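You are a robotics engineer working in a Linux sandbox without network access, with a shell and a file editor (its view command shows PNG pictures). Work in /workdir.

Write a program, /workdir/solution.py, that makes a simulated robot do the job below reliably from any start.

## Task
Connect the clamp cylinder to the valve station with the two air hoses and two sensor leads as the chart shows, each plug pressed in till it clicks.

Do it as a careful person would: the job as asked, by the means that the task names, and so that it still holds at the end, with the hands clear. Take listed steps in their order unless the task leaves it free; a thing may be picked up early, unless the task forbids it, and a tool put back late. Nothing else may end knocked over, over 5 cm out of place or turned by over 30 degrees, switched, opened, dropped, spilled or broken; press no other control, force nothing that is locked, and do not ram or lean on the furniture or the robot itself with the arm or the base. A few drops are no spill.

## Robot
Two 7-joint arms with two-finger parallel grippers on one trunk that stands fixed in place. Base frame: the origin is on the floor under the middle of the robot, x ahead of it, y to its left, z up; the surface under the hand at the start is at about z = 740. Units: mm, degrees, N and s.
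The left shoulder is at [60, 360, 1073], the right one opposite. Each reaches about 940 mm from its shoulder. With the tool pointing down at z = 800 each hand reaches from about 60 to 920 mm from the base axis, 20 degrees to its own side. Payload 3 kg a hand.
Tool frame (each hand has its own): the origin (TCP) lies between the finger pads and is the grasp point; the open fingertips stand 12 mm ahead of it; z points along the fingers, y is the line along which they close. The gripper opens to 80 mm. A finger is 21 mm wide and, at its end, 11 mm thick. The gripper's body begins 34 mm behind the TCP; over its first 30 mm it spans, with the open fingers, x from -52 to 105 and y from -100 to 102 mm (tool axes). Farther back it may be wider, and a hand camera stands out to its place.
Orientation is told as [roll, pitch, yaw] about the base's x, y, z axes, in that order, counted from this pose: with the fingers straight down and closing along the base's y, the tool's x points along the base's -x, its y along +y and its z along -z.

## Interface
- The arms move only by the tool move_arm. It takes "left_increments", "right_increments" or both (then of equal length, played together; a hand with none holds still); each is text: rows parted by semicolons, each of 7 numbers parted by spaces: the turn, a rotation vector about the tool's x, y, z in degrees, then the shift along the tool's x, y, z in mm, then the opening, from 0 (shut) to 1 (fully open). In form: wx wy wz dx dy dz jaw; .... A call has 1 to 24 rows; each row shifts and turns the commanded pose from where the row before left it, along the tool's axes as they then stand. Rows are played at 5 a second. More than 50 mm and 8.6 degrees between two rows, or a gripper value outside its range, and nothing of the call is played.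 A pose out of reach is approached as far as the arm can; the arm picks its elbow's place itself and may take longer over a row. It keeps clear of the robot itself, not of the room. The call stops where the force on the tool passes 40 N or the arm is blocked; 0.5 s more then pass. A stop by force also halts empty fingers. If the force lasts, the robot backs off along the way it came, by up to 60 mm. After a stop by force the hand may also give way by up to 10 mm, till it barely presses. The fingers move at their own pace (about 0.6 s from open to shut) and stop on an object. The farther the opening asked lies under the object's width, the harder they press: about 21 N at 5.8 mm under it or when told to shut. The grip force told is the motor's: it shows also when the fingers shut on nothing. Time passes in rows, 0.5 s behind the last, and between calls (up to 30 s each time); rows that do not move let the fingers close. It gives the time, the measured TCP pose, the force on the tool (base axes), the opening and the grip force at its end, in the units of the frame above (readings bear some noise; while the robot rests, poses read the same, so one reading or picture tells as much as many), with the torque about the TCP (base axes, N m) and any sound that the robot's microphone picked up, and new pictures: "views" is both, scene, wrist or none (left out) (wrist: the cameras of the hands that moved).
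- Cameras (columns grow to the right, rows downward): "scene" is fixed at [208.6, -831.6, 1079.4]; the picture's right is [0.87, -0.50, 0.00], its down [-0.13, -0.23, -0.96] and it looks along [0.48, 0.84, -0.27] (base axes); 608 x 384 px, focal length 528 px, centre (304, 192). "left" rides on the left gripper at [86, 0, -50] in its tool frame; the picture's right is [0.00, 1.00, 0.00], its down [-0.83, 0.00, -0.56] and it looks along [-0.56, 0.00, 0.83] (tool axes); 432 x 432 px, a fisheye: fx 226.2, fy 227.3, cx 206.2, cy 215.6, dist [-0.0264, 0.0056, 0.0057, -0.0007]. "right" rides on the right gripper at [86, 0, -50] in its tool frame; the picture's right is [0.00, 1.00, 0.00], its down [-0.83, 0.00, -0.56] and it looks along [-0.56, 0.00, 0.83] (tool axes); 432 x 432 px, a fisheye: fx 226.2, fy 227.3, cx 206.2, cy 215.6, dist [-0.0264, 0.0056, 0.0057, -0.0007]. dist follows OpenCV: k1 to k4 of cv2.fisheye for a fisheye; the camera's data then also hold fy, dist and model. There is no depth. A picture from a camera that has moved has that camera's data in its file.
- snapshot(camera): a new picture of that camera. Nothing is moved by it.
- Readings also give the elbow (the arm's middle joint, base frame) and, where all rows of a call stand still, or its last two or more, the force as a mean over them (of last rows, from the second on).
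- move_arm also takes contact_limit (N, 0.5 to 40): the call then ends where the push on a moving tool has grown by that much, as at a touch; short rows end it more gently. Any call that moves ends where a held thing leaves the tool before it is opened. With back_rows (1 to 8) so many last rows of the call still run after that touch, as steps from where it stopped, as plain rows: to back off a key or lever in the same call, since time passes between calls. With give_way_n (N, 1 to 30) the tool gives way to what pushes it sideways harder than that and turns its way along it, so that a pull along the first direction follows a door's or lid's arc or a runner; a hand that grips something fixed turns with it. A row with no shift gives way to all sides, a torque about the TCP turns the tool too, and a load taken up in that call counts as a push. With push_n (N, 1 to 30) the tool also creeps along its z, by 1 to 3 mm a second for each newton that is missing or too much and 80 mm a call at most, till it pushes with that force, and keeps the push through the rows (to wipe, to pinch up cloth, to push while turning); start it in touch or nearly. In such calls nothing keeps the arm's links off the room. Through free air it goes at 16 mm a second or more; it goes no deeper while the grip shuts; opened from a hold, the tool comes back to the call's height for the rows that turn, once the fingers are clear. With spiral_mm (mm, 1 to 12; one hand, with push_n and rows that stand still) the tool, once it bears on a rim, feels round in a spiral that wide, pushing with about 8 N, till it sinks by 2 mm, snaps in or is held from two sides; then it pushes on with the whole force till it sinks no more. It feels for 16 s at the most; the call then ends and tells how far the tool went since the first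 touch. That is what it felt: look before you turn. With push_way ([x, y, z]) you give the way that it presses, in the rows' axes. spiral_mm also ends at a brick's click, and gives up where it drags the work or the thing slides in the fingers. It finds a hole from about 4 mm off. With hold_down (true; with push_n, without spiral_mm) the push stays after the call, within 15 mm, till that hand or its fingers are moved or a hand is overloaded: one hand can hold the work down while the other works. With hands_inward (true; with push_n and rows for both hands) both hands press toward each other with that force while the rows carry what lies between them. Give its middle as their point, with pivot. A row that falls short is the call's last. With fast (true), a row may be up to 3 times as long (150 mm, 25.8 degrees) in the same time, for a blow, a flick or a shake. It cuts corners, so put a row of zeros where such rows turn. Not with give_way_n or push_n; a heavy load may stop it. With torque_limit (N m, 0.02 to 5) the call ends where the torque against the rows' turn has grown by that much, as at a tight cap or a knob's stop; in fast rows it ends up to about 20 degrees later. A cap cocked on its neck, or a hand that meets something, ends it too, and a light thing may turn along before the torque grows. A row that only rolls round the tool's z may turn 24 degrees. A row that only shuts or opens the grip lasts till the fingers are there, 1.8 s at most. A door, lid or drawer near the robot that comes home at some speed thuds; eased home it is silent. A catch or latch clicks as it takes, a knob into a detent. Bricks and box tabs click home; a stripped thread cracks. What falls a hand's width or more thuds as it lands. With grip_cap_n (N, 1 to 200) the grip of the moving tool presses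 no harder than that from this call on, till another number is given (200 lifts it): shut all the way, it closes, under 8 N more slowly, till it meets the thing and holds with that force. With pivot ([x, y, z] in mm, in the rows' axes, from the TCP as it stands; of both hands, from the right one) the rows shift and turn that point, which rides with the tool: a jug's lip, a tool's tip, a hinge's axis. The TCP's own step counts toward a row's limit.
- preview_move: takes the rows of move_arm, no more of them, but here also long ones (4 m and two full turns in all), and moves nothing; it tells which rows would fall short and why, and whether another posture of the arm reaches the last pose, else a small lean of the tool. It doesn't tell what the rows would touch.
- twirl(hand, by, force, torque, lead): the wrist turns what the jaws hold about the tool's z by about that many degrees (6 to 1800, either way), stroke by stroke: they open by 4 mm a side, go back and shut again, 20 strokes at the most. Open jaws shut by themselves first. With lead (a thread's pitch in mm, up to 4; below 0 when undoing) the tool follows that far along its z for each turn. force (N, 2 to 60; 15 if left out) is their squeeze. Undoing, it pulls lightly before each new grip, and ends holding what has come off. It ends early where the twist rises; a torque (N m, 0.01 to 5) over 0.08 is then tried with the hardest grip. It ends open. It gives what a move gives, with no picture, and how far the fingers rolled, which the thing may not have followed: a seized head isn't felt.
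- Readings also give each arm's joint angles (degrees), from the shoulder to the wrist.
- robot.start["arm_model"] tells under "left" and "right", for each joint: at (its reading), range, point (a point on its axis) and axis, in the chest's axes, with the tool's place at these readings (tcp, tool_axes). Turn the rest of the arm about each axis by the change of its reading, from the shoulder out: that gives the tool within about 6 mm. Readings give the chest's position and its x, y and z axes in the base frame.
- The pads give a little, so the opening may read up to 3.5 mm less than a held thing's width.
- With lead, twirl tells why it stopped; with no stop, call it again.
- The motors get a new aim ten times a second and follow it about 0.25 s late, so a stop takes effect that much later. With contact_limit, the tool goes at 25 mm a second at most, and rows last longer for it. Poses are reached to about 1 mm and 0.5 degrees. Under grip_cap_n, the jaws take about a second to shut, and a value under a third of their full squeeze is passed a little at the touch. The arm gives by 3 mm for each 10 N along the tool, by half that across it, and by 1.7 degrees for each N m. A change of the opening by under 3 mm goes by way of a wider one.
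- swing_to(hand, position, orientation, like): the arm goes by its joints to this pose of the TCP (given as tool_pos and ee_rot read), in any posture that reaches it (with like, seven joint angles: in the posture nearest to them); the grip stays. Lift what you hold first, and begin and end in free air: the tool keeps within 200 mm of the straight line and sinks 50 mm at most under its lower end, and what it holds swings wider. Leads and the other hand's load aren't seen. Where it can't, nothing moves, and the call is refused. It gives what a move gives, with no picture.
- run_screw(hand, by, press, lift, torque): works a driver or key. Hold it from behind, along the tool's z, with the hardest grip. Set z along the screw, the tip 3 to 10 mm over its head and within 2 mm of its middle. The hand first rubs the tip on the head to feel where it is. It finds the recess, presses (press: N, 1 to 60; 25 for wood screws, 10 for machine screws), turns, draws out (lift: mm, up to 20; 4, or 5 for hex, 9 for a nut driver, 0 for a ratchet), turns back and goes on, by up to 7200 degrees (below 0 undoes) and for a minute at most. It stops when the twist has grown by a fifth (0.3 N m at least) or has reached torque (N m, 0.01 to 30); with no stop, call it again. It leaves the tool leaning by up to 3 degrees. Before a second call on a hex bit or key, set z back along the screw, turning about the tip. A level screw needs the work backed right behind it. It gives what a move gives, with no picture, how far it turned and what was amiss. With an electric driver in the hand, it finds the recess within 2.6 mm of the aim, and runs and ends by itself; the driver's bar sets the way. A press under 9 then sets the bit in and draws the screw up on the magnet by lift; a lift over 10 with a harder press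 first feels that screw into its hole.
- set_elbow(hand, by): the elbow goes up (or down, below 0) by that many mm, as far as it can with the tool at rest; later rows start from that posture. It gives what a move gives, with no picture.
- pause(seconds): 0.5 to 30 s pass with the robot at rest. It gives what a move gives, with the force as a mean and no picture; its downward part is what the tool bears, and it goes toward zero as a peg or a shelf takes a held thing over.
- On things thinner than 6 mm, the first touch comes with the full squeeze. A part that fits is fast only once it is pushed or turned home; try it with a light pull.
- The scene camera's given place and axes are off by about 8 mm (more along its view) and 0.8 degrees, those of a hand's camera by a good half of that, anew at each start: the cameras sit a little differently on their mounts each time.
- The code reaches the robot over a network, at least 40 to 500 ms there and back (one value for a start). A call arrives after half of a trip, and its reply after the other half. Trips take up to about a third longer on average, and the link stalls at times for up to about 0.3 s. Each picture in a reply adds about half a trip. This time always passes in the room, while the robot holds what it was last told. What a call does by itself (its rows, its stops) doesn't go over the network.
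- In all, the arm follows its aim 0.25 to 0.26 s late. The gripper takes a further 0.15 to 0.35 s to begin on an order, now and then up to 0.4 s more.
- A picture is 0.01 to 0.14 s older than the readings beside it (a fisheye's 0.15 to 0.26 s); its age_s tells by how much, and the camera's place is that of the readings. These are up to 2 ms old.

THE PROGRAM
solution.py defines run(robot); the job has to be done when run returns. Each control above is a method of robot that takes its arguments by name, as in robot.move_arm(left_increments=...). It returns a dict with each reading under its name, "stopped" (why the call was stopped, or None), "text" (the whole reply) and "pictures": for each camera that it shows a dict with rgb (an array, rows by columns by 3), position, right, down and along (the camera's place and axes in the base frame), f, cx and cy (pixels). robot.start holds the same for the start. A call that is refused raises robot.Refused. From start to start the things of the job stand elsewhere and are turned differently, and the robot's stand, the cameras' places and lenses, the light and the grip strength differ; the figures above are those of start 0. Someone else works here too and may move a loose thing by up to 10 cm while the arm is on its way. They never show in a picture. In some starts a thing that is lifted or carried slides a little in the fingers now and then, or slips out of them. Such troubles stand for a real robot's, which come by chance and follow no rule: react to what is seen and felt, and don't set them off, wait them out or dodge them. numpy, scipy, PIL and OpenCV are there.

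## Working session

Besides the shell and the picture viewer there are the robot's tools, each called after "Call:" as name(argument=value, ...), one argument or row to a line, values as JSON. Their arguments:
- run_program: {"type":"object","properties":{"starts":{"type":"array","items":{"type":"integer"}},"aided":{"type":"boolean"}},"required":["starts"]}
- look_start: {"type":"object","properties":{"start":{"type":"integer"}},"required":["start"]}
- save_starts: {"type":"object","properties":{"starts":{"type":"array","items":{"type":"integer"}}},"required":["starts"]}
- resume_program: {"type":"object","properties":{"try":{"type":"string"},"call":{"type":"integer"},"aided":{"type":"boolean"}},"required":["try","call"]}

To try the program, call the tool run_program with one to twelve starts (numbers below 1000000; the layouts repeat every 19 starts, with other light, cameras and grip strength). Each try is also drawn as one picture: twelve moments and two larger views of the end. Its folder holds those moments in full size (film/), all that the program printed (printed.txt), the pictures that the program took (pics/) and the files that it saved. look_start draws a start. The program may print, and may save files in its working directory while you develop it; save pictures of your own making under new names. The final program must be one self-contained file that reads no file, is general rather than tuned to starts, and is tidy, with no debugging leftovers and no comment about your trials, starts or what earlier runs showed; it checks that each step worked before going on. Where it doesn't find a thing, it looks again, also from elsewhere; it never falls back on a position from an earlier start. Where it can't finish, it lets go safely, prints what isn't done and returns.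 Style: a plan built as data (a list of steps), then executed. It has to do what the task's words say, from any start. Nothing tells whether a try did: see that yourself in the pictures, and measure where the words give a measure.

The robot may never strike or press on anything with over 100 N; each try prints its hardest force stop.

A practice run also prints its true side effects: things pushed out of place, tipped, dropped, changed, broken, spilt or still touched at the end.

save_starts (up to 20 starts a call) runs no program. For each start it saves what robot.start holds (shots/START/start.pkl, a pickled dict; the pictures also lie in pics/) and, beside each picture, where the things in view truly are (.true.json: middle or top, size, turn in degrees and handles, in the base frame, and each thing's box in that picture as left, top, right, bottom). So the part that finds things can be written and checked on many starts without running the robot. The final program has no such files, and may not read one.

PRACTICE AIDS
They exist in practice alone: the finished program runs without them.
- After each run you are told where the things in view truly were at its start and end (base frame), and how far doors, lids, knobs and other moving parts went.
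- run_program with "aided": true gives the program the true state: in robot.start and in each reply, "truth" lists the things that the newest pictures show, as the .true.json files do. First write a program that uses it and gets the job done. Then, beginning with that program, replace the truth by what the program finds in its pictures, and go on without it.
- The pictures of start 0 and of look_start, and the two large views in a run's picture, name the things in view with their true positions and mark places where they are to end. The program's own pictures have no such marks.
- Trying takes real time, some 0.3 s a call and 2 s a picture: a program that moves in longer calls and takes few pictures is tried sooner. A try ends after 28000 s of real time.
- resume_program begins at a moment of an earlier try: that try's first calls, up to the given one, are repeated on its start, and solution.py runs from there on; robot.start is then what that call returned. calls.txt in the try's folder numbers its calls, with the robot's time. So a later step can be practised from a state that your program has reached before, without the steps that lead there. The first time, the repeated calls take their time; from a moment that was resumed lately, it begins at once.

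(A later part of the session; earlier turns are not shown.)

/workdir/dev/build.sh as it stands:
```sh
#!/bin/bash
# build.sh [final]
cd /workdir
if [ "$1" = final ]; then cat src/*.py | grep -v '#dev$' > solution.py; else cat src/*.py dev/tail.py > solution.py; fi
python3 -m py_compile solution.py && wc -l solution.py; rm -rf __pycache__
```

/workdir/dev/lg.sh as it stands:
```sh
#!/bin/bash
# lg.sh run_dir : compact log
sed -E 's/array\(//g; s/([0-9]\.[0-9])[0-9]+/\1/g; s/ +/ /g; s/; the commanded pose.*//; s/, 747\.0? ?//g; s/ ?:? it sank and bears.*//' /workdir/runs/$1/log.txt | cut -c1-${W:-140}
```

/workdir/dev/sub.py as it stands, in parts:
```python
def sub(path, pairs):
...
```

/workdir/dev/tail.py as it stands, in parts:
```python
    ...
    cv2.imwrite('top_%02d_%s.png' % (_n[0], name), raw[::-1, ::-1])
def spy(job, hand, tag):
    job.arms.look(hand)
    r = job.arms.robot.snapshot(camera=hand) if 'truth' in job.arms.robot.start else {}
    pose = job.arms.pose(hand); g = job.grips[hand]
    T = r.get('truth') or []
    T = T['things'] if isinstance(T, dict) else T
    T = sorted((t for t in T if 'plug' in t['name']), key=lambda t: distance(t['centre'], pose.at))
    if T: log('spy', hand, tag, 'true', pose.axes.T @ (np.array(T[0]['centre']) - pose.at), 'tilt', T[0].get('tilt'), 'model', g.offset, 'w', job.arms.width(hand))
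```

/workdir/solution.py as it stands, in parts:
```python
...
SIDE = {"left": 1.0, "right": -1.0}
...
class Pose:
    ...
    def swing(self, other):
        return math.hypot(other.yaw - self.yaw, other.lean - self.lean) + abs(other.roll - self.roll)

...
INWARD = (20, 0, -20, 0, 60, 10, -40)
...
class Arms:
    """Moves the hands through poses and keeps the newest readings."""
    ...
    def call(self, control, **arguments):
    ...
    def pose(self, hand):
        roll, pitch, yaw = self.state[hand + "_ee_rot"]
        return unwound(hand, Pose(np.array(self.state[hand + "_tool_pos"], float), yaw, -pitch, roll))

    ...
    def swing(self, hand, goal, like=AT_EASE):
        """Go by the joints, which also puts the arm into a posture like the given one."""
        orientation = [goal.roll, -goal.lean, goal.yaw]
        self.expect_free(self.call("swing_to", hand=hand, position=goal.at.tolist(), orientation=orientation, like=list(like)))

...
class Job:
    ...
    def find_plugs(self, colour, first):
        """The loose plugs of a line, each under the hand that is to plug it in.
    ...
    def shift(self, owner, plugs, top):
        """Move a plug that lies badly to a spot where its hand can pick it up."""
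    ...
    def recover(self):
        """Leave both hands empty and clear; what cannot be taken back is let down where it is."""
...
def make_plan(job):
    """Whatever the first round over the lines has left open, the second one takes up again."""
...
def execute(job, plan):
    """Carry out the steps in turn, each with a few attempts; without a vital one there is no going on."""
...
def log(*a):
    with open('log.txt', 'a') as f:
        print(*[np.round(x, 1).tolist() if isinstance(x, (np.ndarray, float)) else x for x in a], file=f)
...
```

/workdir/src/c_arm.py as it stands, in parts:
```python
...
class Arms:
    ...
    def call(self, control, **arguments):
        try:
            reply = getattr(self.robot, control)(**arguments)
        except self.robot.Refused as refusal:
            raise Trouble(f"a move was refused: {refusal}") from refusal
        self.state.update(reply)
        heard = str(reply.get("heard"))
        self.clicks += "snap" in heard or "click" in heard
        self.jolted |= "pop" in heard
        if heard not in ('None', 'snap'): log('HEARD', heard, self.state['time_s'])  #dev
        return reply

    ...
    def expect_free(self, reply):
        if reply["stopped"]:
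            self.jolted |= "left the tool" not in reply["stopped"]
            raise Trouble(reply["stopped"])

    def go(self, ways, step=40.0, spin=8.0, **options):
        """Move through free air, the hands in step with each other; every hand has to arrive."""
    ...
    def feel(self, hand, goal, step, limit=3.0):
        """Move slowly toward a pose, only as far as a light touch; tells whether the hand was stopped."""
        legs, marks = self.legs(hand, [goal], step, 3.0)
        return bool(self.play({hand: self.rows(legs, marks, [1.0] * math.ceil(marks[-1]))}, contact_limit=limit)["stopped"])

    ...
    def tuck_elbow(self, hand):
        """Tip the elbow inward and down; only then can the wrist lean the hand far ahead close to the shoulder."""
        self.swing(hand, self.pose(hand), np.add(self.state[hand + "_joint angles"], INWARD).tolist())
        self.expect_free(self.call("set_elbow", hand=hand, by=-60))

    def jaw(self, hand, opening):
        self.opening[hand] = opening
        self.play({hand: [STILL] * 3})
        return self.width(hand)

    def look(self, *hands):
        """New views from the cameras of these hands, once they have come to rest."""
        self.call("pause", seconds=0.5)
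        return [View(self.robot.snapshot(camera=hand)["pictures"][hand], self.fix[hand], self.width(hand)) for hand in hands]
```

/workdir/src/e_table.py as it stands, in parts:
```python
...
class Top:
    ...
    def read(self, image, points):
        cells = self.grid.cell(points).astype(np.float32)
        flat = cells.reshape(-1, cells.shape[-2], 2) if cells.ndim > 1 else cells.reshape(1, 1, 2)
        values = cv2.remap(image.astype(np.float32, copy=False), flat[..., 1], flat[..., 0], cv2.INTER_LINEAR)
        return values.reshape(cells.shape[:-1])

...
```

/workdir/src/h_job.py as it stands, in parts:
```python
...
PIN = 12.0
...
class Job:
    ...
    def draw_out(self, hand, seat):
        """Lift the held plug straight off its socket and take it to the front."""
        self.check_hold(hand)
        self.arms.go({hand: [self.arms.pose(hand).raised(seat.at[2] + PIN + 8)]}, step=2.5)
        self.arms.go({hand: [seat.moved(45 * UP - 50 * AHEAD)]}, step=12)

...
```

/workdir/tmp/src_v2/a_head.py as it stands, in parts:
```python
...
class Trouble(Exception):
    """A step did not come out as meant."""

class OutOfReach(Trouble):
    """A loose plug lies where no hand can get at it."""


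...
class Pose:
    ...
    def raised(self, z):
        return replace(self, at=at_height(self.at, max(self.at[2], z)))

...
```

View /workdir/tmp/m59.png

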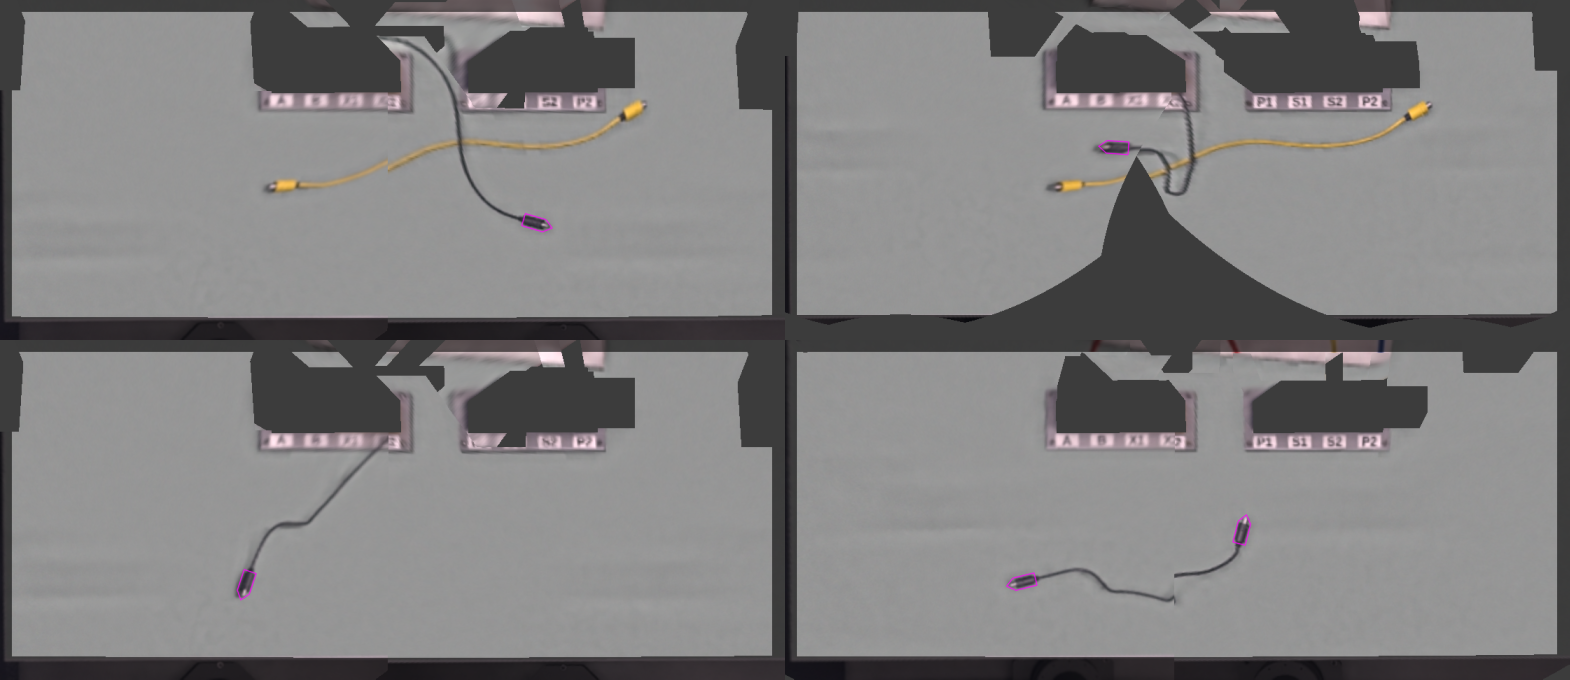

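```bash
cd /workdir; awk '$2>728 && $2<740' runs/020_start57/calls.txt; awk '$2>412 && $2<424' runs/020_start58/calls.txt; cat dev/x3.py; cat dev/sub.py
```

```text
348 730.6 s move_arm
349 732.2 s move_arm
350 735.3 s move_arm
351 737.1 s pause
352 738.3 s move_arm
216 412.6 s pause
217 412.7 s snapshot
218 412.8 s snapshot
219 415.6 s move_arm
220 417.2 s move_arm
221 420.4 s move_arm
222 422.0 s pause
223 423.2 s move_arm


def fk(S, hand, q):
    m = S['arm_model'][hand]; R = np.eye(3); t = np.zeros(3); pts = []
    for a, p, ax, qq in zip(m['at'], m['point'], m['axis'], q):
        p = np.array(p); pts.append(R @ p + t)
        r = turn(ax, qq - a); t = t + R @ (p - r @ p); R = R @ r
    pts = np.array(pts)
    n = unit(pts[4] - pts[0]); e = pts[3] - pts[0]; e = e - n * (e @ n); up = unit(UP - n * (UP @ n)); out = np.cross(up, n) * SIDE[hand]
    return round(math.degrees(math.atan2(e @ out, e @ up)))

def run(robot):
    job = Job(robot); A = job.arms
    job.withdraw(0)
    def J(hand):
        q = A.state[hand + '_joint angles']; return f"sw{fk(robot.start, hand, q)} {round(q[4])},{round(q[5])},{round(q[6])}"
    for hand, pts in (('left', ((655, 225), (655, -25))), ('right', ((655, -305), (655, -55)))):
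        for x, y in pts:
            for by in (0, -40, -90):
                out = []
                try:
                    seat = Pose(np.array([x, y, 815.0]), 0.0, 45.0)
                    job.make_way(OTHER[hand], seat)
                    A.go({hand: [Pose(np.array([540.0, y + SIDE[hand] * 120, 890.0]), -SIDE[hand] * 90.0)]}); out.append(J(hand))
                    if by: A.call('set_elbow', hand=hand, by=by); out.append(J(hand))
                    A.go({hand: [seat.moved(-70 * AHEAD).raised(890)]}, step=20, spin=6); out.append(J(hand))
                    A.go({hand: [seat.moved(44 * UP - 60 * AHEAD), seat.moved(24 * UP - 25 * AHEAD)]}, step=16); out.append(J(hand))
                    A.feel(hand, seat, 4.0, 8.0); out.append(J(hand) + f" miss {distance(A.pose(hand).at, seat.at):.1f}")
                except Trouble as t:
                    out.append(str(t) + J(hand))
                job.retreat(hand); out.append(J(hand))
                log(hand, x, y, by, ' | '.join(out))
def sub(path, pairs):
    path='/workdir/src/'+path; s=open(path).read()
    for a,b in pairs:
        if isinstance(a,tuple):
            i=s.index(a[0]); j=s.index(a[1],i) if a[1] else len(s); s=s[:i]+b+s[j:]
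        else:
            assert a in s,a; s=s.replace(a,b,1)
    open(path,'w').write(s)
```

```bash
cd /workdir; cat > dev/x4.py <<'E'


def run(robot):
    A = Arms(robot); A.opening = {'left': 0.0, 'right': 0.0}
    log(A.pose('left'), A.pose('right'), A.state['left_joint angles'], A.state['right_joint angles'])
    q0 = np.array(A.state['left_joint angles'])
    for k, share in enumerate((1, 1, 1, 0.7, 1.3, 0.5)):
        try:
            A.swing('left', A.pose('left'), (q0 + share * np.array(INWARD)).tolist())
            log(share, 'ok', A.state['left_joint angles'], A.state['left_elbow'])
            break
        except Trouble as t:
            log(share, str(t))
    A.call('set_elbow', hand='left', by=-60); log(A.state['left_joint angles'], A.state['left_elbow'])
E
dev/build.sh; cat dev/x4.py >> solution.py
```

```text
1408 solution.py
```

Call:
resume_program(
  try="020_start57",
  call=350,
  aided=true,
)

```text
start 57: the program ran to its end; ended at 733 s after 5 calls; force stops 2, the hardest at 40 N; side effects: cl black line a is still touched; picture: runs/021_start57/film.png
truly, at the start (base frame, mm): air hose middle [644.0, -157.0, 743.0]; hose plug middle [687.0, 101.0, 747.0], turned -26.0 degrees; hose plug middle [601.0, -416.0, 747.0], turned -168.0 degrees; air hose middle [707.0, -113.0, 743.0]; hose plug middle [717.0, 199.0, 747.0], turned -10.0 degrees; hose plug middle [697.0, -425.0, 747.0], turned -12.0 degrees; sensor lead middle [544.0, -47.0, 743.0]; sensor plug middle [498.0, 203.0, 747.0], turned 175.0 degrees; sensor plug middle [608.0, -296.0, 747.0], turned 4.0 degrees; sensor lead middle [562.0, -76.0, 744.0]; sensor plug middle [564.0, 134.0, 747.0], turned -179.0 degrees; sensor plug middle [551.0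, -285.0, 747.0], turned -4.0 degrees
truly, at the end (base frame, mm): air hose middle [701.0, -147.0, 769.0]; hose plug middle [780.0, 96.0, 783.0], turned -67.0 degrees; hose plug middle [611.0, -387.0, 747.0], turned 175.0 degrees; air hose middle [701.0, -162.0, 812.0]; hose plug middle [764.0, 25.0, 807.0], turned 7.0 degrees; hose plug middle [581.0, -412.0, 748.0], turned 161.0 degrees; sensor lead middle [544.0, -47.0, 743.0]; sensor plug middle [498.0, 203.0, 747.0], turned 175.0 degrees; sensor plug middle [608.0, -296.0, 747.0], turned 4.0 degrees; sensor lead middle [669.0, -196.0, 827.0]; sensor plug middle [634.0, -74.0, 876.0], turned -84.0 degrees; sensor plug middle [551.0, -266.0, 747.0], turned -71.0 degrees; connection chart middle [972.0, -113.0, 873.0], turned -83.0 degrees
```

```bash
cd /workdir; cat runs/021_start57/log.txt | cut -c1-400
```

```text
Pose(at=array([634.7, -76.3, 889.7]), yaw=-65.4, lean=-0.2, roll=0.3) Pose(at=array([ 637.1, -332.4,  904.6]), yaw=64.9, lean=0.1, roll=-0.1) [24.3, 43.5, 16.9, 83.1, -14.4, 55.6, -20.5] [0.8, 18.0, 1.9, 121.2, -0.9, 40.7, -61.6]
1 a move was refused: it found no way there; nothing moved
1 a move was refused: it found no way there; nothing moved
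1 a move was refused: it found no way there; nothing moved
0.7 ok [44.8, 42.4, -9.7, 83.5, 7.5, 54.7, -32.1] [264.3, 176.4, 1250.9]
[-1.2, 58.9, 56.0, 80.5, -50.8, 67.4, -3.9] [354.9, 296.5, 1198.5]
```

```bash
cd /workdir; cp -r src tmp/src_v3; cd dev; python3 - <<'E'
from sub import sub
sub('a_head.py', [('''class OutOfReach(Trouble):''', '''class Refusal(Trouble):
    """The robot would not begin a move."""


class OutOfReach(Trouble):''')])
sub('c_arm.py', [('raise Trouble(f"a move was refused', 'raise Refusal(f"a move was refused'),
(('''        """Tip the elbow inward''', '''    def jaw('''), '''        """Tip the elbow inward and down; only then can the wrist lean the hand far ahead close to the shoulder.

        With the hand far across the body there is neither room for that nor need of it.
        """
        with suppress(Refusal):
            self.swing(hand, self.pose(hand), np.add(self.state[hand + "_joint angles"], INWARD).tolist())
            self.expect_free(self.call("set_elbow", hand=hand, by=-60))

''')])
sub('h_job.py', [('''        self.arms.go({hand: [self.arms.pose(hand).raised(seat.at[2] + PIN + 8)]}, step=2.5)
''', '''        clear = self.arms.pose(hand).raised(seat.at[2] + PIN + 8)
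        self.arms.feel(hand, clear, 2.5, 40.0)  # after a hard press, much of this only takes the strain off the arm
        self.arms.go({hand: [clear]}, step=2.5)
''')])
E
cd ..; dev/build.sh; grep -n "def go" -A14 solution.py | head -30
```

```text
1418 solution.py
264:    def go(self, ways, step=40.0, spin=8.0, **options):
265-        """Move through free air, the hands in step with each other; every hand has to arrive."""
266-        legs = {hand: self.legs(hand, way, step, spin) for hand, way in ways.items()}
267-        length = max(marks[-1] for _, marks in legs.values())
268-        speeds = [0.4] + [1.0] * math.ceil(length - 1.1) + [0.5, 0.2]
269-        self.expect_free(self.play({hand: self.rows(*legs[hand], speeds) for hand in ways}, **options))
270-        for hand, way in ways.items():
271-            now, goal = self.pose(hand), unwound(hand, way[-1])
272-            if distance(now.at, goal.at) > 10 or now.swing(goal) > 6:
273-                log('SHORT', hand, now, goal, self.state[hand + '_joint angles'])  #dev
274-                raise Trouble(f"the {hand} hand fell short of its goal")
275-
276-    def feel(self, hand, goal, step, limit=3.0):
277-        """Move slowly toward a pose, only as far as a light touch; tells whether the hand was stopped."""
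278-        legs, marks = self.legs(hand, [goal], step, 3.0)
```

```bash
cd /workdir; python3 - <<'E'
s=open('dev/tail.py').read()
s=s.replace("def spy(job, hand, tag):\n    job.arms.look(hand)\n","def spy(job, hand, tag):\n    if 'truth' not in job.arms.robot.start: return\n    job.arms.look(hand)\n")
open('dev/tail.py','w').write(s)
E
dev/build.sh
```

```text
1419 solution.py
```

Call:
run_program(
  starts=[65,66,67,68,69,70,71,72,73,74,75,76],
)

```text
start 65: the program ran to its end; ended at 1028 s after 465 calls; force stops 3, the hardest at 40 N; side effects: none; picture: runs/022_start65/film.png
truly, at the start (base frame, mm): air hose middle [585.0, 75.0, 745.0]; hose plug middle [585.0, 336.0, 747.0], turned 179.0 degrees; hose plug middle [578.0, -186.0, 747.0], turned -9.0 degrees; air hose middle [577.0, 94.0, 743.0]; hose plug middle [648.0, 397.0, 747.0], turned -18.0 degrees; hose plug middle [520.0, -212.0, 747.0], turned -180.0 degrees; sensor lead middle [507.0, 135.0, 743.0]; sensor plug middle [515.0, 396.0, 747.0], turned -13.0 degrees; sensor plug middle [498.0, -125.0, 747.0], turned -13.0 degrees; sensor lead middle [438.0, 0.0, 743.0]; sensor plug middle [480.0, 207.0, 747.0], turned -14.0 degrees; sensor plug middle [395.0, -206.0, 747.0], turned -14.0 degrees; connection chart middle [872.0, 23.0, 873.0], turned -84.0 degrees
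truly, at the end (base frame, mm): air hose middle [671.0, 85.0, 923.0]; hose plug middle [665.0, 225.0, 801.0], turned -2.0 degrees; hose plug middle [665.0, -55.0, 801.0], turned 180.0 degrees; air hose middle [668.0, -15.0, 935.0]; hose plug middle [665.0, 175.0, 801.0], turned 0.0 degrees; hose plug middle [665.0, -205.0, 801.0], turned -180.0 degrees; sensor lead middle [658.0, -13.0, 924.0]; sensor plug middle [665.0, 125.0, 803.0], turned -80.0 degrees; sensor plug middle [665.0, -155.0, 803.0], turned -117.0 degrees; sensor lead middle [668.0, -15.0, 908.0]; sensor plug middle [665.0, 75.0, 803.0], turned -1.0 degrees; sensor plug middle [664.0, -105.0, 803.0], turned -180.0 degrees
connect line 1: the red plugs cannot be laid ready
connect line 4: stopped in row 5 (left hand): the held thing left the tool
All eight plugs have clicked in.

start 66: the program ran to its end; ended at 615 s after 278 calls; force stops 0; side effects: none; picture: runs/022_start66/film.png
truly, at the start (base frame, mm): air hose middle [689.0, -163.0, 743.0]; hose plug middle [705.0, 99.0, 747.0], turned -18.0 degrees; hose plug middle [674.0, -425.0, 747.0], turned -21.0 degrees; air hose middle [665.0, -79.0, 743.0]; hose plug middle [707.0, 230.0, 747.0], turned -16.0 degrees; hose plug middle [623.0, -388.0, 747.0], turned -18.0 degrees; sensor lead middle [539.0, -164.0, 743.0]; sensor plug middle [572.0, 94.0, 747.0], turned -19.0 degrees; sensor plug middle [506.0, -423.0, 747.0], turned -18.0 degrees; sensor lead middle [507.0, -112.0, 743.0]; sensor plug middle [507.0, 98.0, 747.0], turned -3.0 degrees; sensor plug middle [507.0, -323.0, 747.0], turned -2.0 degrees
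truly, at the end (base frame, mm): air hose middle [775.0, -115.0, 922.0]; hose plug middle [765.0, 25.0, 801.0], turned 2.0 degrees; hose plug middle [765.0, -255.0, 801.0], turned 179.0 degrees; air hose middle [779.0, -215.0, 935.0]; hose plug middle [765.0, -25.0, 802.0], turned 0.0 degrees; hose plug middle [765.0, -405.0, 801.0], turned 179.0 degrees; sensor lead middle [774.0, -206.0, 922.0]; sensor plug middle [765.0, -75.0, 803.0], turned -1.0 degrees; sensor plug middle [763.0, -355.0, 803.0], turned -176.0 degrees; sensor lead middle [769.0, -215.0, 908.0]; sensor plug middle [765.0, -125.0, 802.0], turned 1.0 degrees; sensor plug middle [764.0, -305.0, 803.0], turned 179.0 degrees
All eight plugs have clicked in.

start 67: the program ran to its end; ended at 594 s after 261 calls; force stops 0; side effects: none; picture: runs/022_start67/film.png
truly, at the start (base frame, mm): air hose middle [568.0, 17.0, 743.0]; hose plug middle [500.0, 268.0, 747.0], turned 3.0 degrees; hose plug middle [638.0, -235.0, 747.0], turned -49.0 degrees; air hose middle [545.0, 26.0, 745.0]; hose plug middle [607.0, 327.0, 747.0], turned -176.0 degrees; hose plug middle [499.0, -277.0, 747.0], turned -171.0 degrees; sensor lead middle [495.0, 77.0, 743.0]; sensor plug middle [437.0, 330.0, 747.0], turned 2.0 degrees; sensor plug middle [554.0, -177.0, 747.0], turned -14.0 degrees; sensor lead middle [422.0, 77.0, 743.0]; sensor plug middle [395.0, 286.0, 747.0], turned 5.0 degrees; sensor plug middle [449.0, -132.0, 747.0], turned 5.0 degrees
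truly, at the end (base frame, mm): air hose middle [728.0, 34.0, 922.0]; hose plug middle [715.0, 175.0, 801.0], turned -1.0 degrees; hose plug middle [715.0, -105.0, 801.0], turned 179.0 degrees; air hose middle [734.0, -66.0, 934.0]; hose plug middle [715.0, 125.0, 801.0], turned 0.0 degrees; hose plug middle [716.0, -255.0, 802.0], turned 180.0 degrees; sensor lead middle [735.0, -54.0, 863.0]; sensor plug middle [714.0, 75.0, 803.0], turned 29.0 degrees; sensor plug middle [715.0, -205.0, 803.0], turned 157.0 degrees; sensor lead middle [727.0, -53.0, 904.0]; sensor plug middle [715.0, 25.0, 803.0], turned 0.0 degrees; sensor plug middle [715.0, -155.0, 803.0], turned 179.0 degrees
All eight plugs have clicked in.

start 68: the program ran to its end; ended at 673 s after 280 calls; force stops 0; side effects: none; picture: runs/022_start68/film.png
truly, at the start (base frame, mm): air hose middle [698.0, -173.0, 744.0]; hose plug middle [684.0, 88.0, 747.0], turned -175.0 degrees; hose plug middle [710.0, -434.0, 747.0], turned 5.0 degrees; air hose middle [551.0, -75.0, 744.0]; hose plug middle [582.0, 235.0, 747.0], turned 0.0 degrees; hose plug middle [517.0, -385.0, 747.0], turned 180.0 degrees; sensor lead middle [551.0, -81.0, 744.0]; sensor plug middle [502.0, 174.0, 747.0], turned 13.0 degrees; sensor plug middle [601.0, -337.0, 747.0], turned 13.0 degrees; sensor lead middle [534.0, -31.0, 743.0]; sensor plug middle [569.0, 175.0, 747.0], turned -3.0 degrees; sensor plug middle [505.0, -236.0, 747.0], turned -171.0 degrees
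truly, at the end (base frame, mm): air hose middle [774.0, -65.0, 924.0]; hose plug middle [765.0, 75.0, 801.0], turned -64.0 degrees; hose plug middle [765.0, -205.0, 802.0], turned -113.0 degrees; air hose middle [767.0, -165.0, 935.0]; hose plug middle [765.0, 25.0, 801.0], turned -3.0 degrees; hose plug middle [765.0, -355.0, 801.0], turned -179.0 degrees; sensor lead middle [777.0, -157.0, 922.0]; sensor plug middle [765.0, -25.0, 803.0], turned 0.0 degrees; sensor plug middle [765.0, -305.0, 803.0], turned -175.0 degrees; sensor lead middle [771.0, -164.0, 907.0]; sensor plug middle [765.0, -75.0, 803.0], turned 19.0 degrees; sensor plug middle [765.0, -255.0, 803.0], turned 157.0 degrees
All eight plugs have clicked in.

start 69: the program ran to its end; ended at 693 s after 336 calls; force stops 0; side effects: none; picture: runs/022_start69/film.png
truly, at the start (base frame, mm): air hose middle [686.0, -15.0, 743.0]; hose plug middle [696.0, 247.0, 747.0], turned -8.0 degrees; hose plug middle [671.0, -276.0, 747.0], turned -13.0 degrees; air hose middle [701.0, 106.0, 748.0]; hose plug middle [755.0, 413.0, 747.0], turned 175.0 degrees; hose plug middle [656.0, -202.0, 748.0], turned -7.0 degrees; sensor lead middle [516.0, 67.0, 743.0]; sensor plug middle [537.0, 327.0, 747.0], turned -16.0 degrees; sensor plug middle [495.0, -193.0, 747.0], turned -16.0 degrees; sensor lead middle [546.0, -19.0, 743.0]; sensor plug middle [556.0, 192.0, 747.0], turned -6.0 degrees; sensor plug middle [536.0, -229.0, 747.0], turned -5.0 degrees
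truly, at the end (base frame, mm): air hose middle [779.0, 85.0, 923.0]; hose plug middle [765.0, 225.0, 802.0], turned -3.0 degrees; hose plug middle [765.0, -55.0, 802.0], turned 179.0 degrees; air hose middle [784.0, -14.0, 934.0]; hose plug middle [765.0, 175.0, 801.0], turned 0.0 degrees; hose plug middle [765.0, -205.0, 801.0], turned -180.0 degrees; sensor lead middle [781.0, -6.0, 846.0]; sensor plug middle [766.0, 125.0, 803.0], turned 0.0 degrees; sensor plug middle [765.0, -155.0, 803.0], turned -179.0 degrees; sensor lead middle [779.0, -4.0, 903.0]; sensor plug middle [765.0, 75.0, 803.0], turned -2.0 degrees; sensor plug middle [765.0, -105.0, 803.0], turned -178.0 degrees
connect line 1: stopped in row 10 (left hand): the held thing left the tool
All eight plugs have clicked in.

start 70: the program ran to its end; ended at 650 s after 298 calls; force stops 0; side effects: none; picture: runs/022_start70/film.png
truly, at the start (base frame, mm): air hose middle [633.0, 66.0, 745.0]; hose plug middle [647.0, 328.0, 747.0], turned -37.0 degrees; hose plug middle [611.0, -195.0, 747.0], turned -4.0 degrees; air hose middle [505.0, 8.0, 744.0]; hose plug middle [506.0, 319.0, 747.0], turned -15.0 degrees; hose plug middle [492.0, -304.0, 747.0], turned -110.0 degrees; sensor lead middle [640.0, -131.0, 743.0]; sensor plug middle [611.0, 127.0, 747.0], turned -2.0 degrees; sensor plug middle [660.0, -391.0, 747.0], turned -10.0 degrees; sensor lead middle [472.0, 7.0, 743.0]; sensor plug middle [543.0, 203.0, 747.0], turned 148.0 degrees; sensor plug middle [430.0, -198.0, 747.0], turned -13.0 degrees
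truly, at the end (base frame, mm): air hose middle [736.0, 35.0, 921.0]; hose plug middle [715.0, 175.0, 801.0], turned -1.0 degrees; hose plug middle [715.0, -105.0, 801.0], turned -180.0 degrees; air hose middle [720.0, -64.0, 935.0]; hose plug middle [715.0, 125.0, 801.0], turned 0.0 degrees; hose plug middle [715.0, -255.0, 801.0], turned 180.0 degrees; sensor lead middle [738.0, -54.0, 884.0]; sensor plug middle [715.0, 75.0, 803.0], turned 0.0 degrees; sensor plug middle [714.0, -205.0, 803.0], turned -177.0 degrees; sensor lead middle [732.0, -52.0, 904.0]; sensor plug middle [715.0, 25.0, 803.0], turned -23.0 degrees; sensor plug middle [715.0, -155.0, 803.0], turned -160.0 degrees
All eight plugs have clicked in.

start 71: the program ran to its end; ended at 586 s after 263 calls; force stops 0; side effects: none; picture: runs/022_start71/film.png
truly, at the start (base frame, mm): air hose middle [581.0, 10.0, 743.0]; hose plug middle [582.0, 272.0, 747.0], turned -15.0 degrees; hose plug middle [580.0, -252.0, 747.0], turned -18.0 degrees; air hose middle [503.0, -18.0, 744.0]; hose plug middle [529.0, 293.0, 747.0], turned -23.0 degrees; hose plug middle [479.0, -328.0, 747.0], turned 3.0 degrees; sensor lead middle [477.0, 11.0, 743.0]; sensor plug middle [459.0, 270.0, 747.0], turned -9.0 degrees; sensor plug middle [506.0, -247.0, 747.0], turned -3.0 degrees; sensor lead middle [421.0, -93.0, 743.0]; sensor plug middle [404.0, 117.0, 747.0], turned 2.0 degrees; sensor plug middle [439.0, -302.0, 747.0], turned 2.0 degrees; connection chart middle [886.0, -36.0, 873.0], turned -87.0 degrees
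truly, at the end (base frame, mm): air hose middle [684.0, -15.0, 921.0]; hose plug middle [665.0, 125.0, 801.0], turned 5.0 degrees; hose plug middle [665.0, -155.0, 801.0], turned 176.0 degrees; air hose middle [668.0, -115.0, 935.0]; hose plug middle [665.0, 75.0, 801.0], turned 0.0 degrees; hose plug middle [665.0, -305.0, 801.0], turned -178.0 degrees; sensor lead middle [679.0, -106.0, 846.0]; sensor plug middle [665.0, 25.0, 803.0], turned 0.0 degrees; sensor plug middle [665.0, -255.0, 803.0], turned -179.0 degrees; sensor lead middle [681.0, -105.0, 904.0]; sensor plug middle [665.0, -25.0, 803.0], turned -1.0 degrees; sensor plug middle [665.0, -205.0, 803.0], turned -178.0 degrees
All eight plugs have clicked in.

start 72: the program ran to its end; ended at 569 s after 263 calls; force stops 0; side effects: none; picture: runs/022_start72/film.png
truly, at the start (base frame, mm): air hose middle [598.0, 24.0, 746.0]; hose plug middle [542.0, 278.0, 747.0], turned 6.0 degrees; hose plug middle [671.0, -227.0, 747.0], turned -166.0 degrees; air hose middle [615.0, -63.0, 743.0]; hose plug middle [613.0, 249.0, 747.0], turned -12.0 degrees; hose plug middle [616.0, -375.0, 747.0], turned -13.0 degrees; sensor lead middle [587.0, -119.0, 743.0]; sensor plug middle [577.0, 141.0, 747.0], turned 1.0 degrees; sensor plug middle [573.0, -378.0, 747.0], turned 176.0 degrees; sensor lead middle [503.0, 0.0, 743.0]; sensor plug middle [490.0, 210.0, 747.0], turned 1.0 degrees; sensor plug middle [515.0, -210.0, 747.0], turned 1.0 degrees
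truly, at the end (base frame, mm): air hose middle [781.0, -15.0, 921.0]; hose plug middle [765.0, 125.0, 801.0], turned 23.0 degrees; hose plug middle [765.0, -155.0, 801.0], turned 160.0 degrees; air hose middle [775.0, -114.0, 935.0]; hose plug middle [765.0, 75.0, 801.0], turned 0.0 degrees; hose plug middle [766.0, -305.0, 801.0], turned 179.0 degrees; sensor lead middle [781.0, -106.0, 859.0]; sensor plug middle [764.0, 25.0, 803.0], turned 45.0 degrees; sensor plug middle [765.0, -255.0, 803.0], turned 134.0 degrees; sensor lead middle [780.0, -104.0, 904.0]; sensor plug middle [765.0, -25.0, 803.0], turned 0.0 degrees; sensor plug middle [765.0, -205.0, 803.0], turned -176.0 degrees
All eight plugs have clicked in.

start 73: the program ran to its end; ended at 588 s after 280 calls; force stops 0; side effects: none; picture: runs/022_start73/film.png
truly, at the start (base frame, mm): air hose middle [538.0, 84.0, 745.0]; hose plug middle [556.0, 345.0, 747.0], turned -3.0 degrees; hose plug middle [485.0, -171.0, 748.0], turned 166.0 degrees; air hose middle [631.0, -69.0, 743.0]; hose plug middle [625.0, 243.0, 747.0], turned -7.0 degrees; hose plug middle [636.0, -381.0, 747.0], turned -9.0 degrees; sensor lead middle [511.0, -8.0, 743.0]; sensor plug middle [477.0, 250.0, 747.0], turned -14.0 degrees; sensor plug middle [554.0, -263.0, 747.0], turned -1.0 degrees; sensor lead middle [446.0, -3.0, 743.0]; sensor plug middle [433.0, 208.0, 747.0], turned 1.0 degrees; sensor plug middle [458.0, -213.0, 747.0], turned 1.0 degrees
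truly, at the end (base frame, mm): air hose middle [734.0, 35.0, 920.0]; hose plug middle [715.0, 175.0, 801.0], turned 21.0 degrees; hose plug middle [715.0, -105.0, 801.0], turned 158.0 degrees; air hose middle [718.0, -65.0, 935.0]; hose plug middle [715.0, 125.0, 801.0], turned -1.0 degrees; hose plug middle [715.0, -255.0, 801.0], turned 179.0 degrees; sensor lead middle [740.0, -53.0, 865.0]; sensor plug middle [715.0, 75.0, 803.0], turned 1.0 degrees; sensor plug middle [715.0, -205.0, 803.0], turned -177.0 degrees; sensor lead middle [732.0, -55.0, 904.0]; sensor plug middle [715.0, 25.0, 803.0], turned -1.0 degrees; sensor plug middle [716.0, -156.0, 803.0], turned -176.0 degrees
All eight plugs have clicked in.

start 74: the program ran to its end; ended at 1065 s after 474 calls; force stops 0; side effects: none; picture: runs/022_start74/film.png
truly, at the start (base frame, mm): air hose middle [645.0, 64.0, 745.0]; hose plug middle [570.0, 312.0, 747.0], turned -62.0 degrees; hose plug middle [673.0, -195.0, 747.0], turned -170.0 degrees; air hose middle [657.0, -72.0, 745.0]; hose plug middle [708.0, 228.0, 747.0], turned 155.0 degrees; hose plug middle [688.0, -379.0, 747.0], turned 9.0 degrees; sensor lead middle [603.0, 47.0, 743.0]; sensor plug middle [610.0, 305.0, 747.0], turned -154.0 degrees; sensor plug middle [595.0, -213.0, 747.0], turned -18.0 degrees; sensor lead middle [518.0, 68.0, 743.0]; sensor plug middle [486.0, 276.0, 747.0], turned 6.0 degrees; sensor plug middle [550.0, -140.0, 747.0], turned 6.0 degrees; connection chart middle [938.0, -96.0, 873.0], turned -97.0 degrees
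truly, at the end (base frame, mm): air hose middle [776.0, 33.0, 923.0]; hose plug middle [765.0, 175.0, 801.0], turned -45.0 degrees; hose plug middle [765.0, -105.0, 801.0], turned -134.0 degrees; air hose middle [781.0, -66.0, 934.0]; hose plug middle [765.0, 125.0, 801.0], turned 3.0 degrees; hose plug middle [765.0, -255.0, 801.0], turned 176.0 degrees; sensor lead middle [776.0, -56.0, 834.0]; sensor plug middle [765.0, 75.0, 803.0], turned 0.0 degrees; sensor plug middle [765.0, -205.0, 803.0], turned -175.0 degrees; sensor lead middle [775.0, -60.0, 907.0]; sensor plug middle [765.0, 25.0, 803.0], turned -25.0 degrees; sensor plug middle [765.0, -155.0, 803.0], turned -157.0 degrees; connection chart middle [938.0, -96.0, 873.0], turned -97.0 degrees
connect line 2: stopped in row 5 (right hand): the held thing left the tool
connect line 2: stopped in row 8 (right hand): the force on the tool changed by as much as was asked
connect line 2: stopped in row 3 (left hand): the held thing left the tool
All eight plugs have clicked in.

start 75: the program ran to its end; ended at 1135 s after 486 calls; force stops 0; side effects: none; picture: runs/022_start75/film.png
truly, at the start (base frame, mm): air hose middle [594.0, -79.0, 745.0]; hose plug middle [536.0, 173.0, 747.0], turned 20.0 degrees; hose plug middle [609.0, -340.0, 747.0], turned -178.0 degrees; air hose middle [584.0, -28.0, 743.0]; hose plug middle [604.0, 282.0, 747.0], turned -170.0 degrees; hose plug middle [563.0, -338.0, 747.0], turned -11.0 degrees; sensor lead middle [455.0, 6.0, 743.0]; sensor plug middle [503.0, 262.0, 747.0], turned -22.0 degrees; sensor plug middle [407.0, -250.0, 747.0], turned -22.0 degrees; sensor lead middle [395.0, -3.0, 743.0]; sensor plug middle [430.0,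 204.0, 747.0], turned -12.0 degrees; sensor plug middle [359.0, -211.0, 747.0], turned -12.0 degrees; connection chart middle [869.0, -97.0, 873.0], turned -82.0 degrees
truly, at the end (base frame, mm): air hose middle [686.0, 36.0, 920.0]; hose plug middle [665.0, 175.0, 801.0], turned 22.0 degrees; hose plug middle [665.0, -105.0, 801.0], turned 175.0 degrees; air hose middle [667.0, -65.0, 935.0]; hose plug middle [665.0, 125.0, 801.0], turned 1.0 degrees; hose plug middle [665.0, -255.0, 801.0], turned -180.0 degrees; sensor lead middle [685.0, -52.0, 860.0]; sensor plug middle [665.0, 75.0, 803.0], turned 20.0 degrees; sensor plug middle [666.0, -205.0, 803.0], turned -178.0 degrees; sensor lead middle [683.0, -56.0, 905.0]; sensor plug middle [665.0, 25.0, 803.0], turned -28.0 degrees; sensor plug middle [666.0, -155.0, 803.0], turned -157.0 degrees; connection chart middle [869.0, -97.0, 873.0], turned -82.0 degrees
connect line 1: stopped in row 1 (right hand): the held thing left the tool
connect line 3: stopped in row 8 (right hand): the held thing left the tool
connect line 3: stopped in row 7 (right hand): the held thing left the tool
connect line 4: stopped in row 10 (left hand): the held thing left the tool
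All eight plugs have clicked in.

start 76: the program ran to its end; ended at 665 s after 297 calls; force stops 0; side effects: none; picture: runs/022_start76/film.png
truly, at the start (base frame, mm): air hose middle [644.0, -157.0, 743.0]; hose plug middle [687.0, 101.0, 747.0], turned -26.0 degrees; hose plug middle [601.0, -416.0, 747.0], turned -168.0 degrees; air hose middle [707.0, -113.0, 743.0]; hose plug middle [717.0, 199.0, 747.0], turned -10.0 degrees; hose plug middle [697.0, -425.0, 747.0], turned -12.0 degrees; sensor lead middle [544.0, -47.0, 743.0]; sensor plug middle [498.0, 203.0, 747.0], turned 175.0 degrees; sensor plug middle [608.0, -296.0, 747.0], turned 4.0 degrees; sensor lead middle [562.0, -76.0, 744.0]; sensor plug middle [564.0, 134.0, 747.0], turned -179.0 degrees; sensor plug middle [551.0, -285.0, 747.0], turned -4.0 degrees
truly, at the end (base frame, mm): air hose middle [784.0, -65.0, 921.0]; hose plug middle [765.0, 75.0, 801.0], turned 0.0 degrees; hose plug middle [765.0, -205.0, 801.0], turned 178.0 degrees; air hose middle [768.0, -165.0, 935.0]; hose plug middle [765.0, 25.0, 801.0], turned 0.0 degrees; hose plug middle [765.0, -355.0, 801.0], turned -180.0 degrees; sensor lead middle [780.0, -155.0, 847.0]; sensor plug middle [765.0, -25.0, 803.0], turned -4.0 degrees; sensor plug middle [765.0, -305.0, 803.0], turned -177.0 degrees; sensor lead middle [781.0, -153.0, 905.0]; sensor plug middle [765.0, -75.0, 804.0], turned -45.0 degrees; sensor plug middle [765.0, -255.0, 803.0], turned -134.0 degrees
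All eight plugs have clicked in.
```

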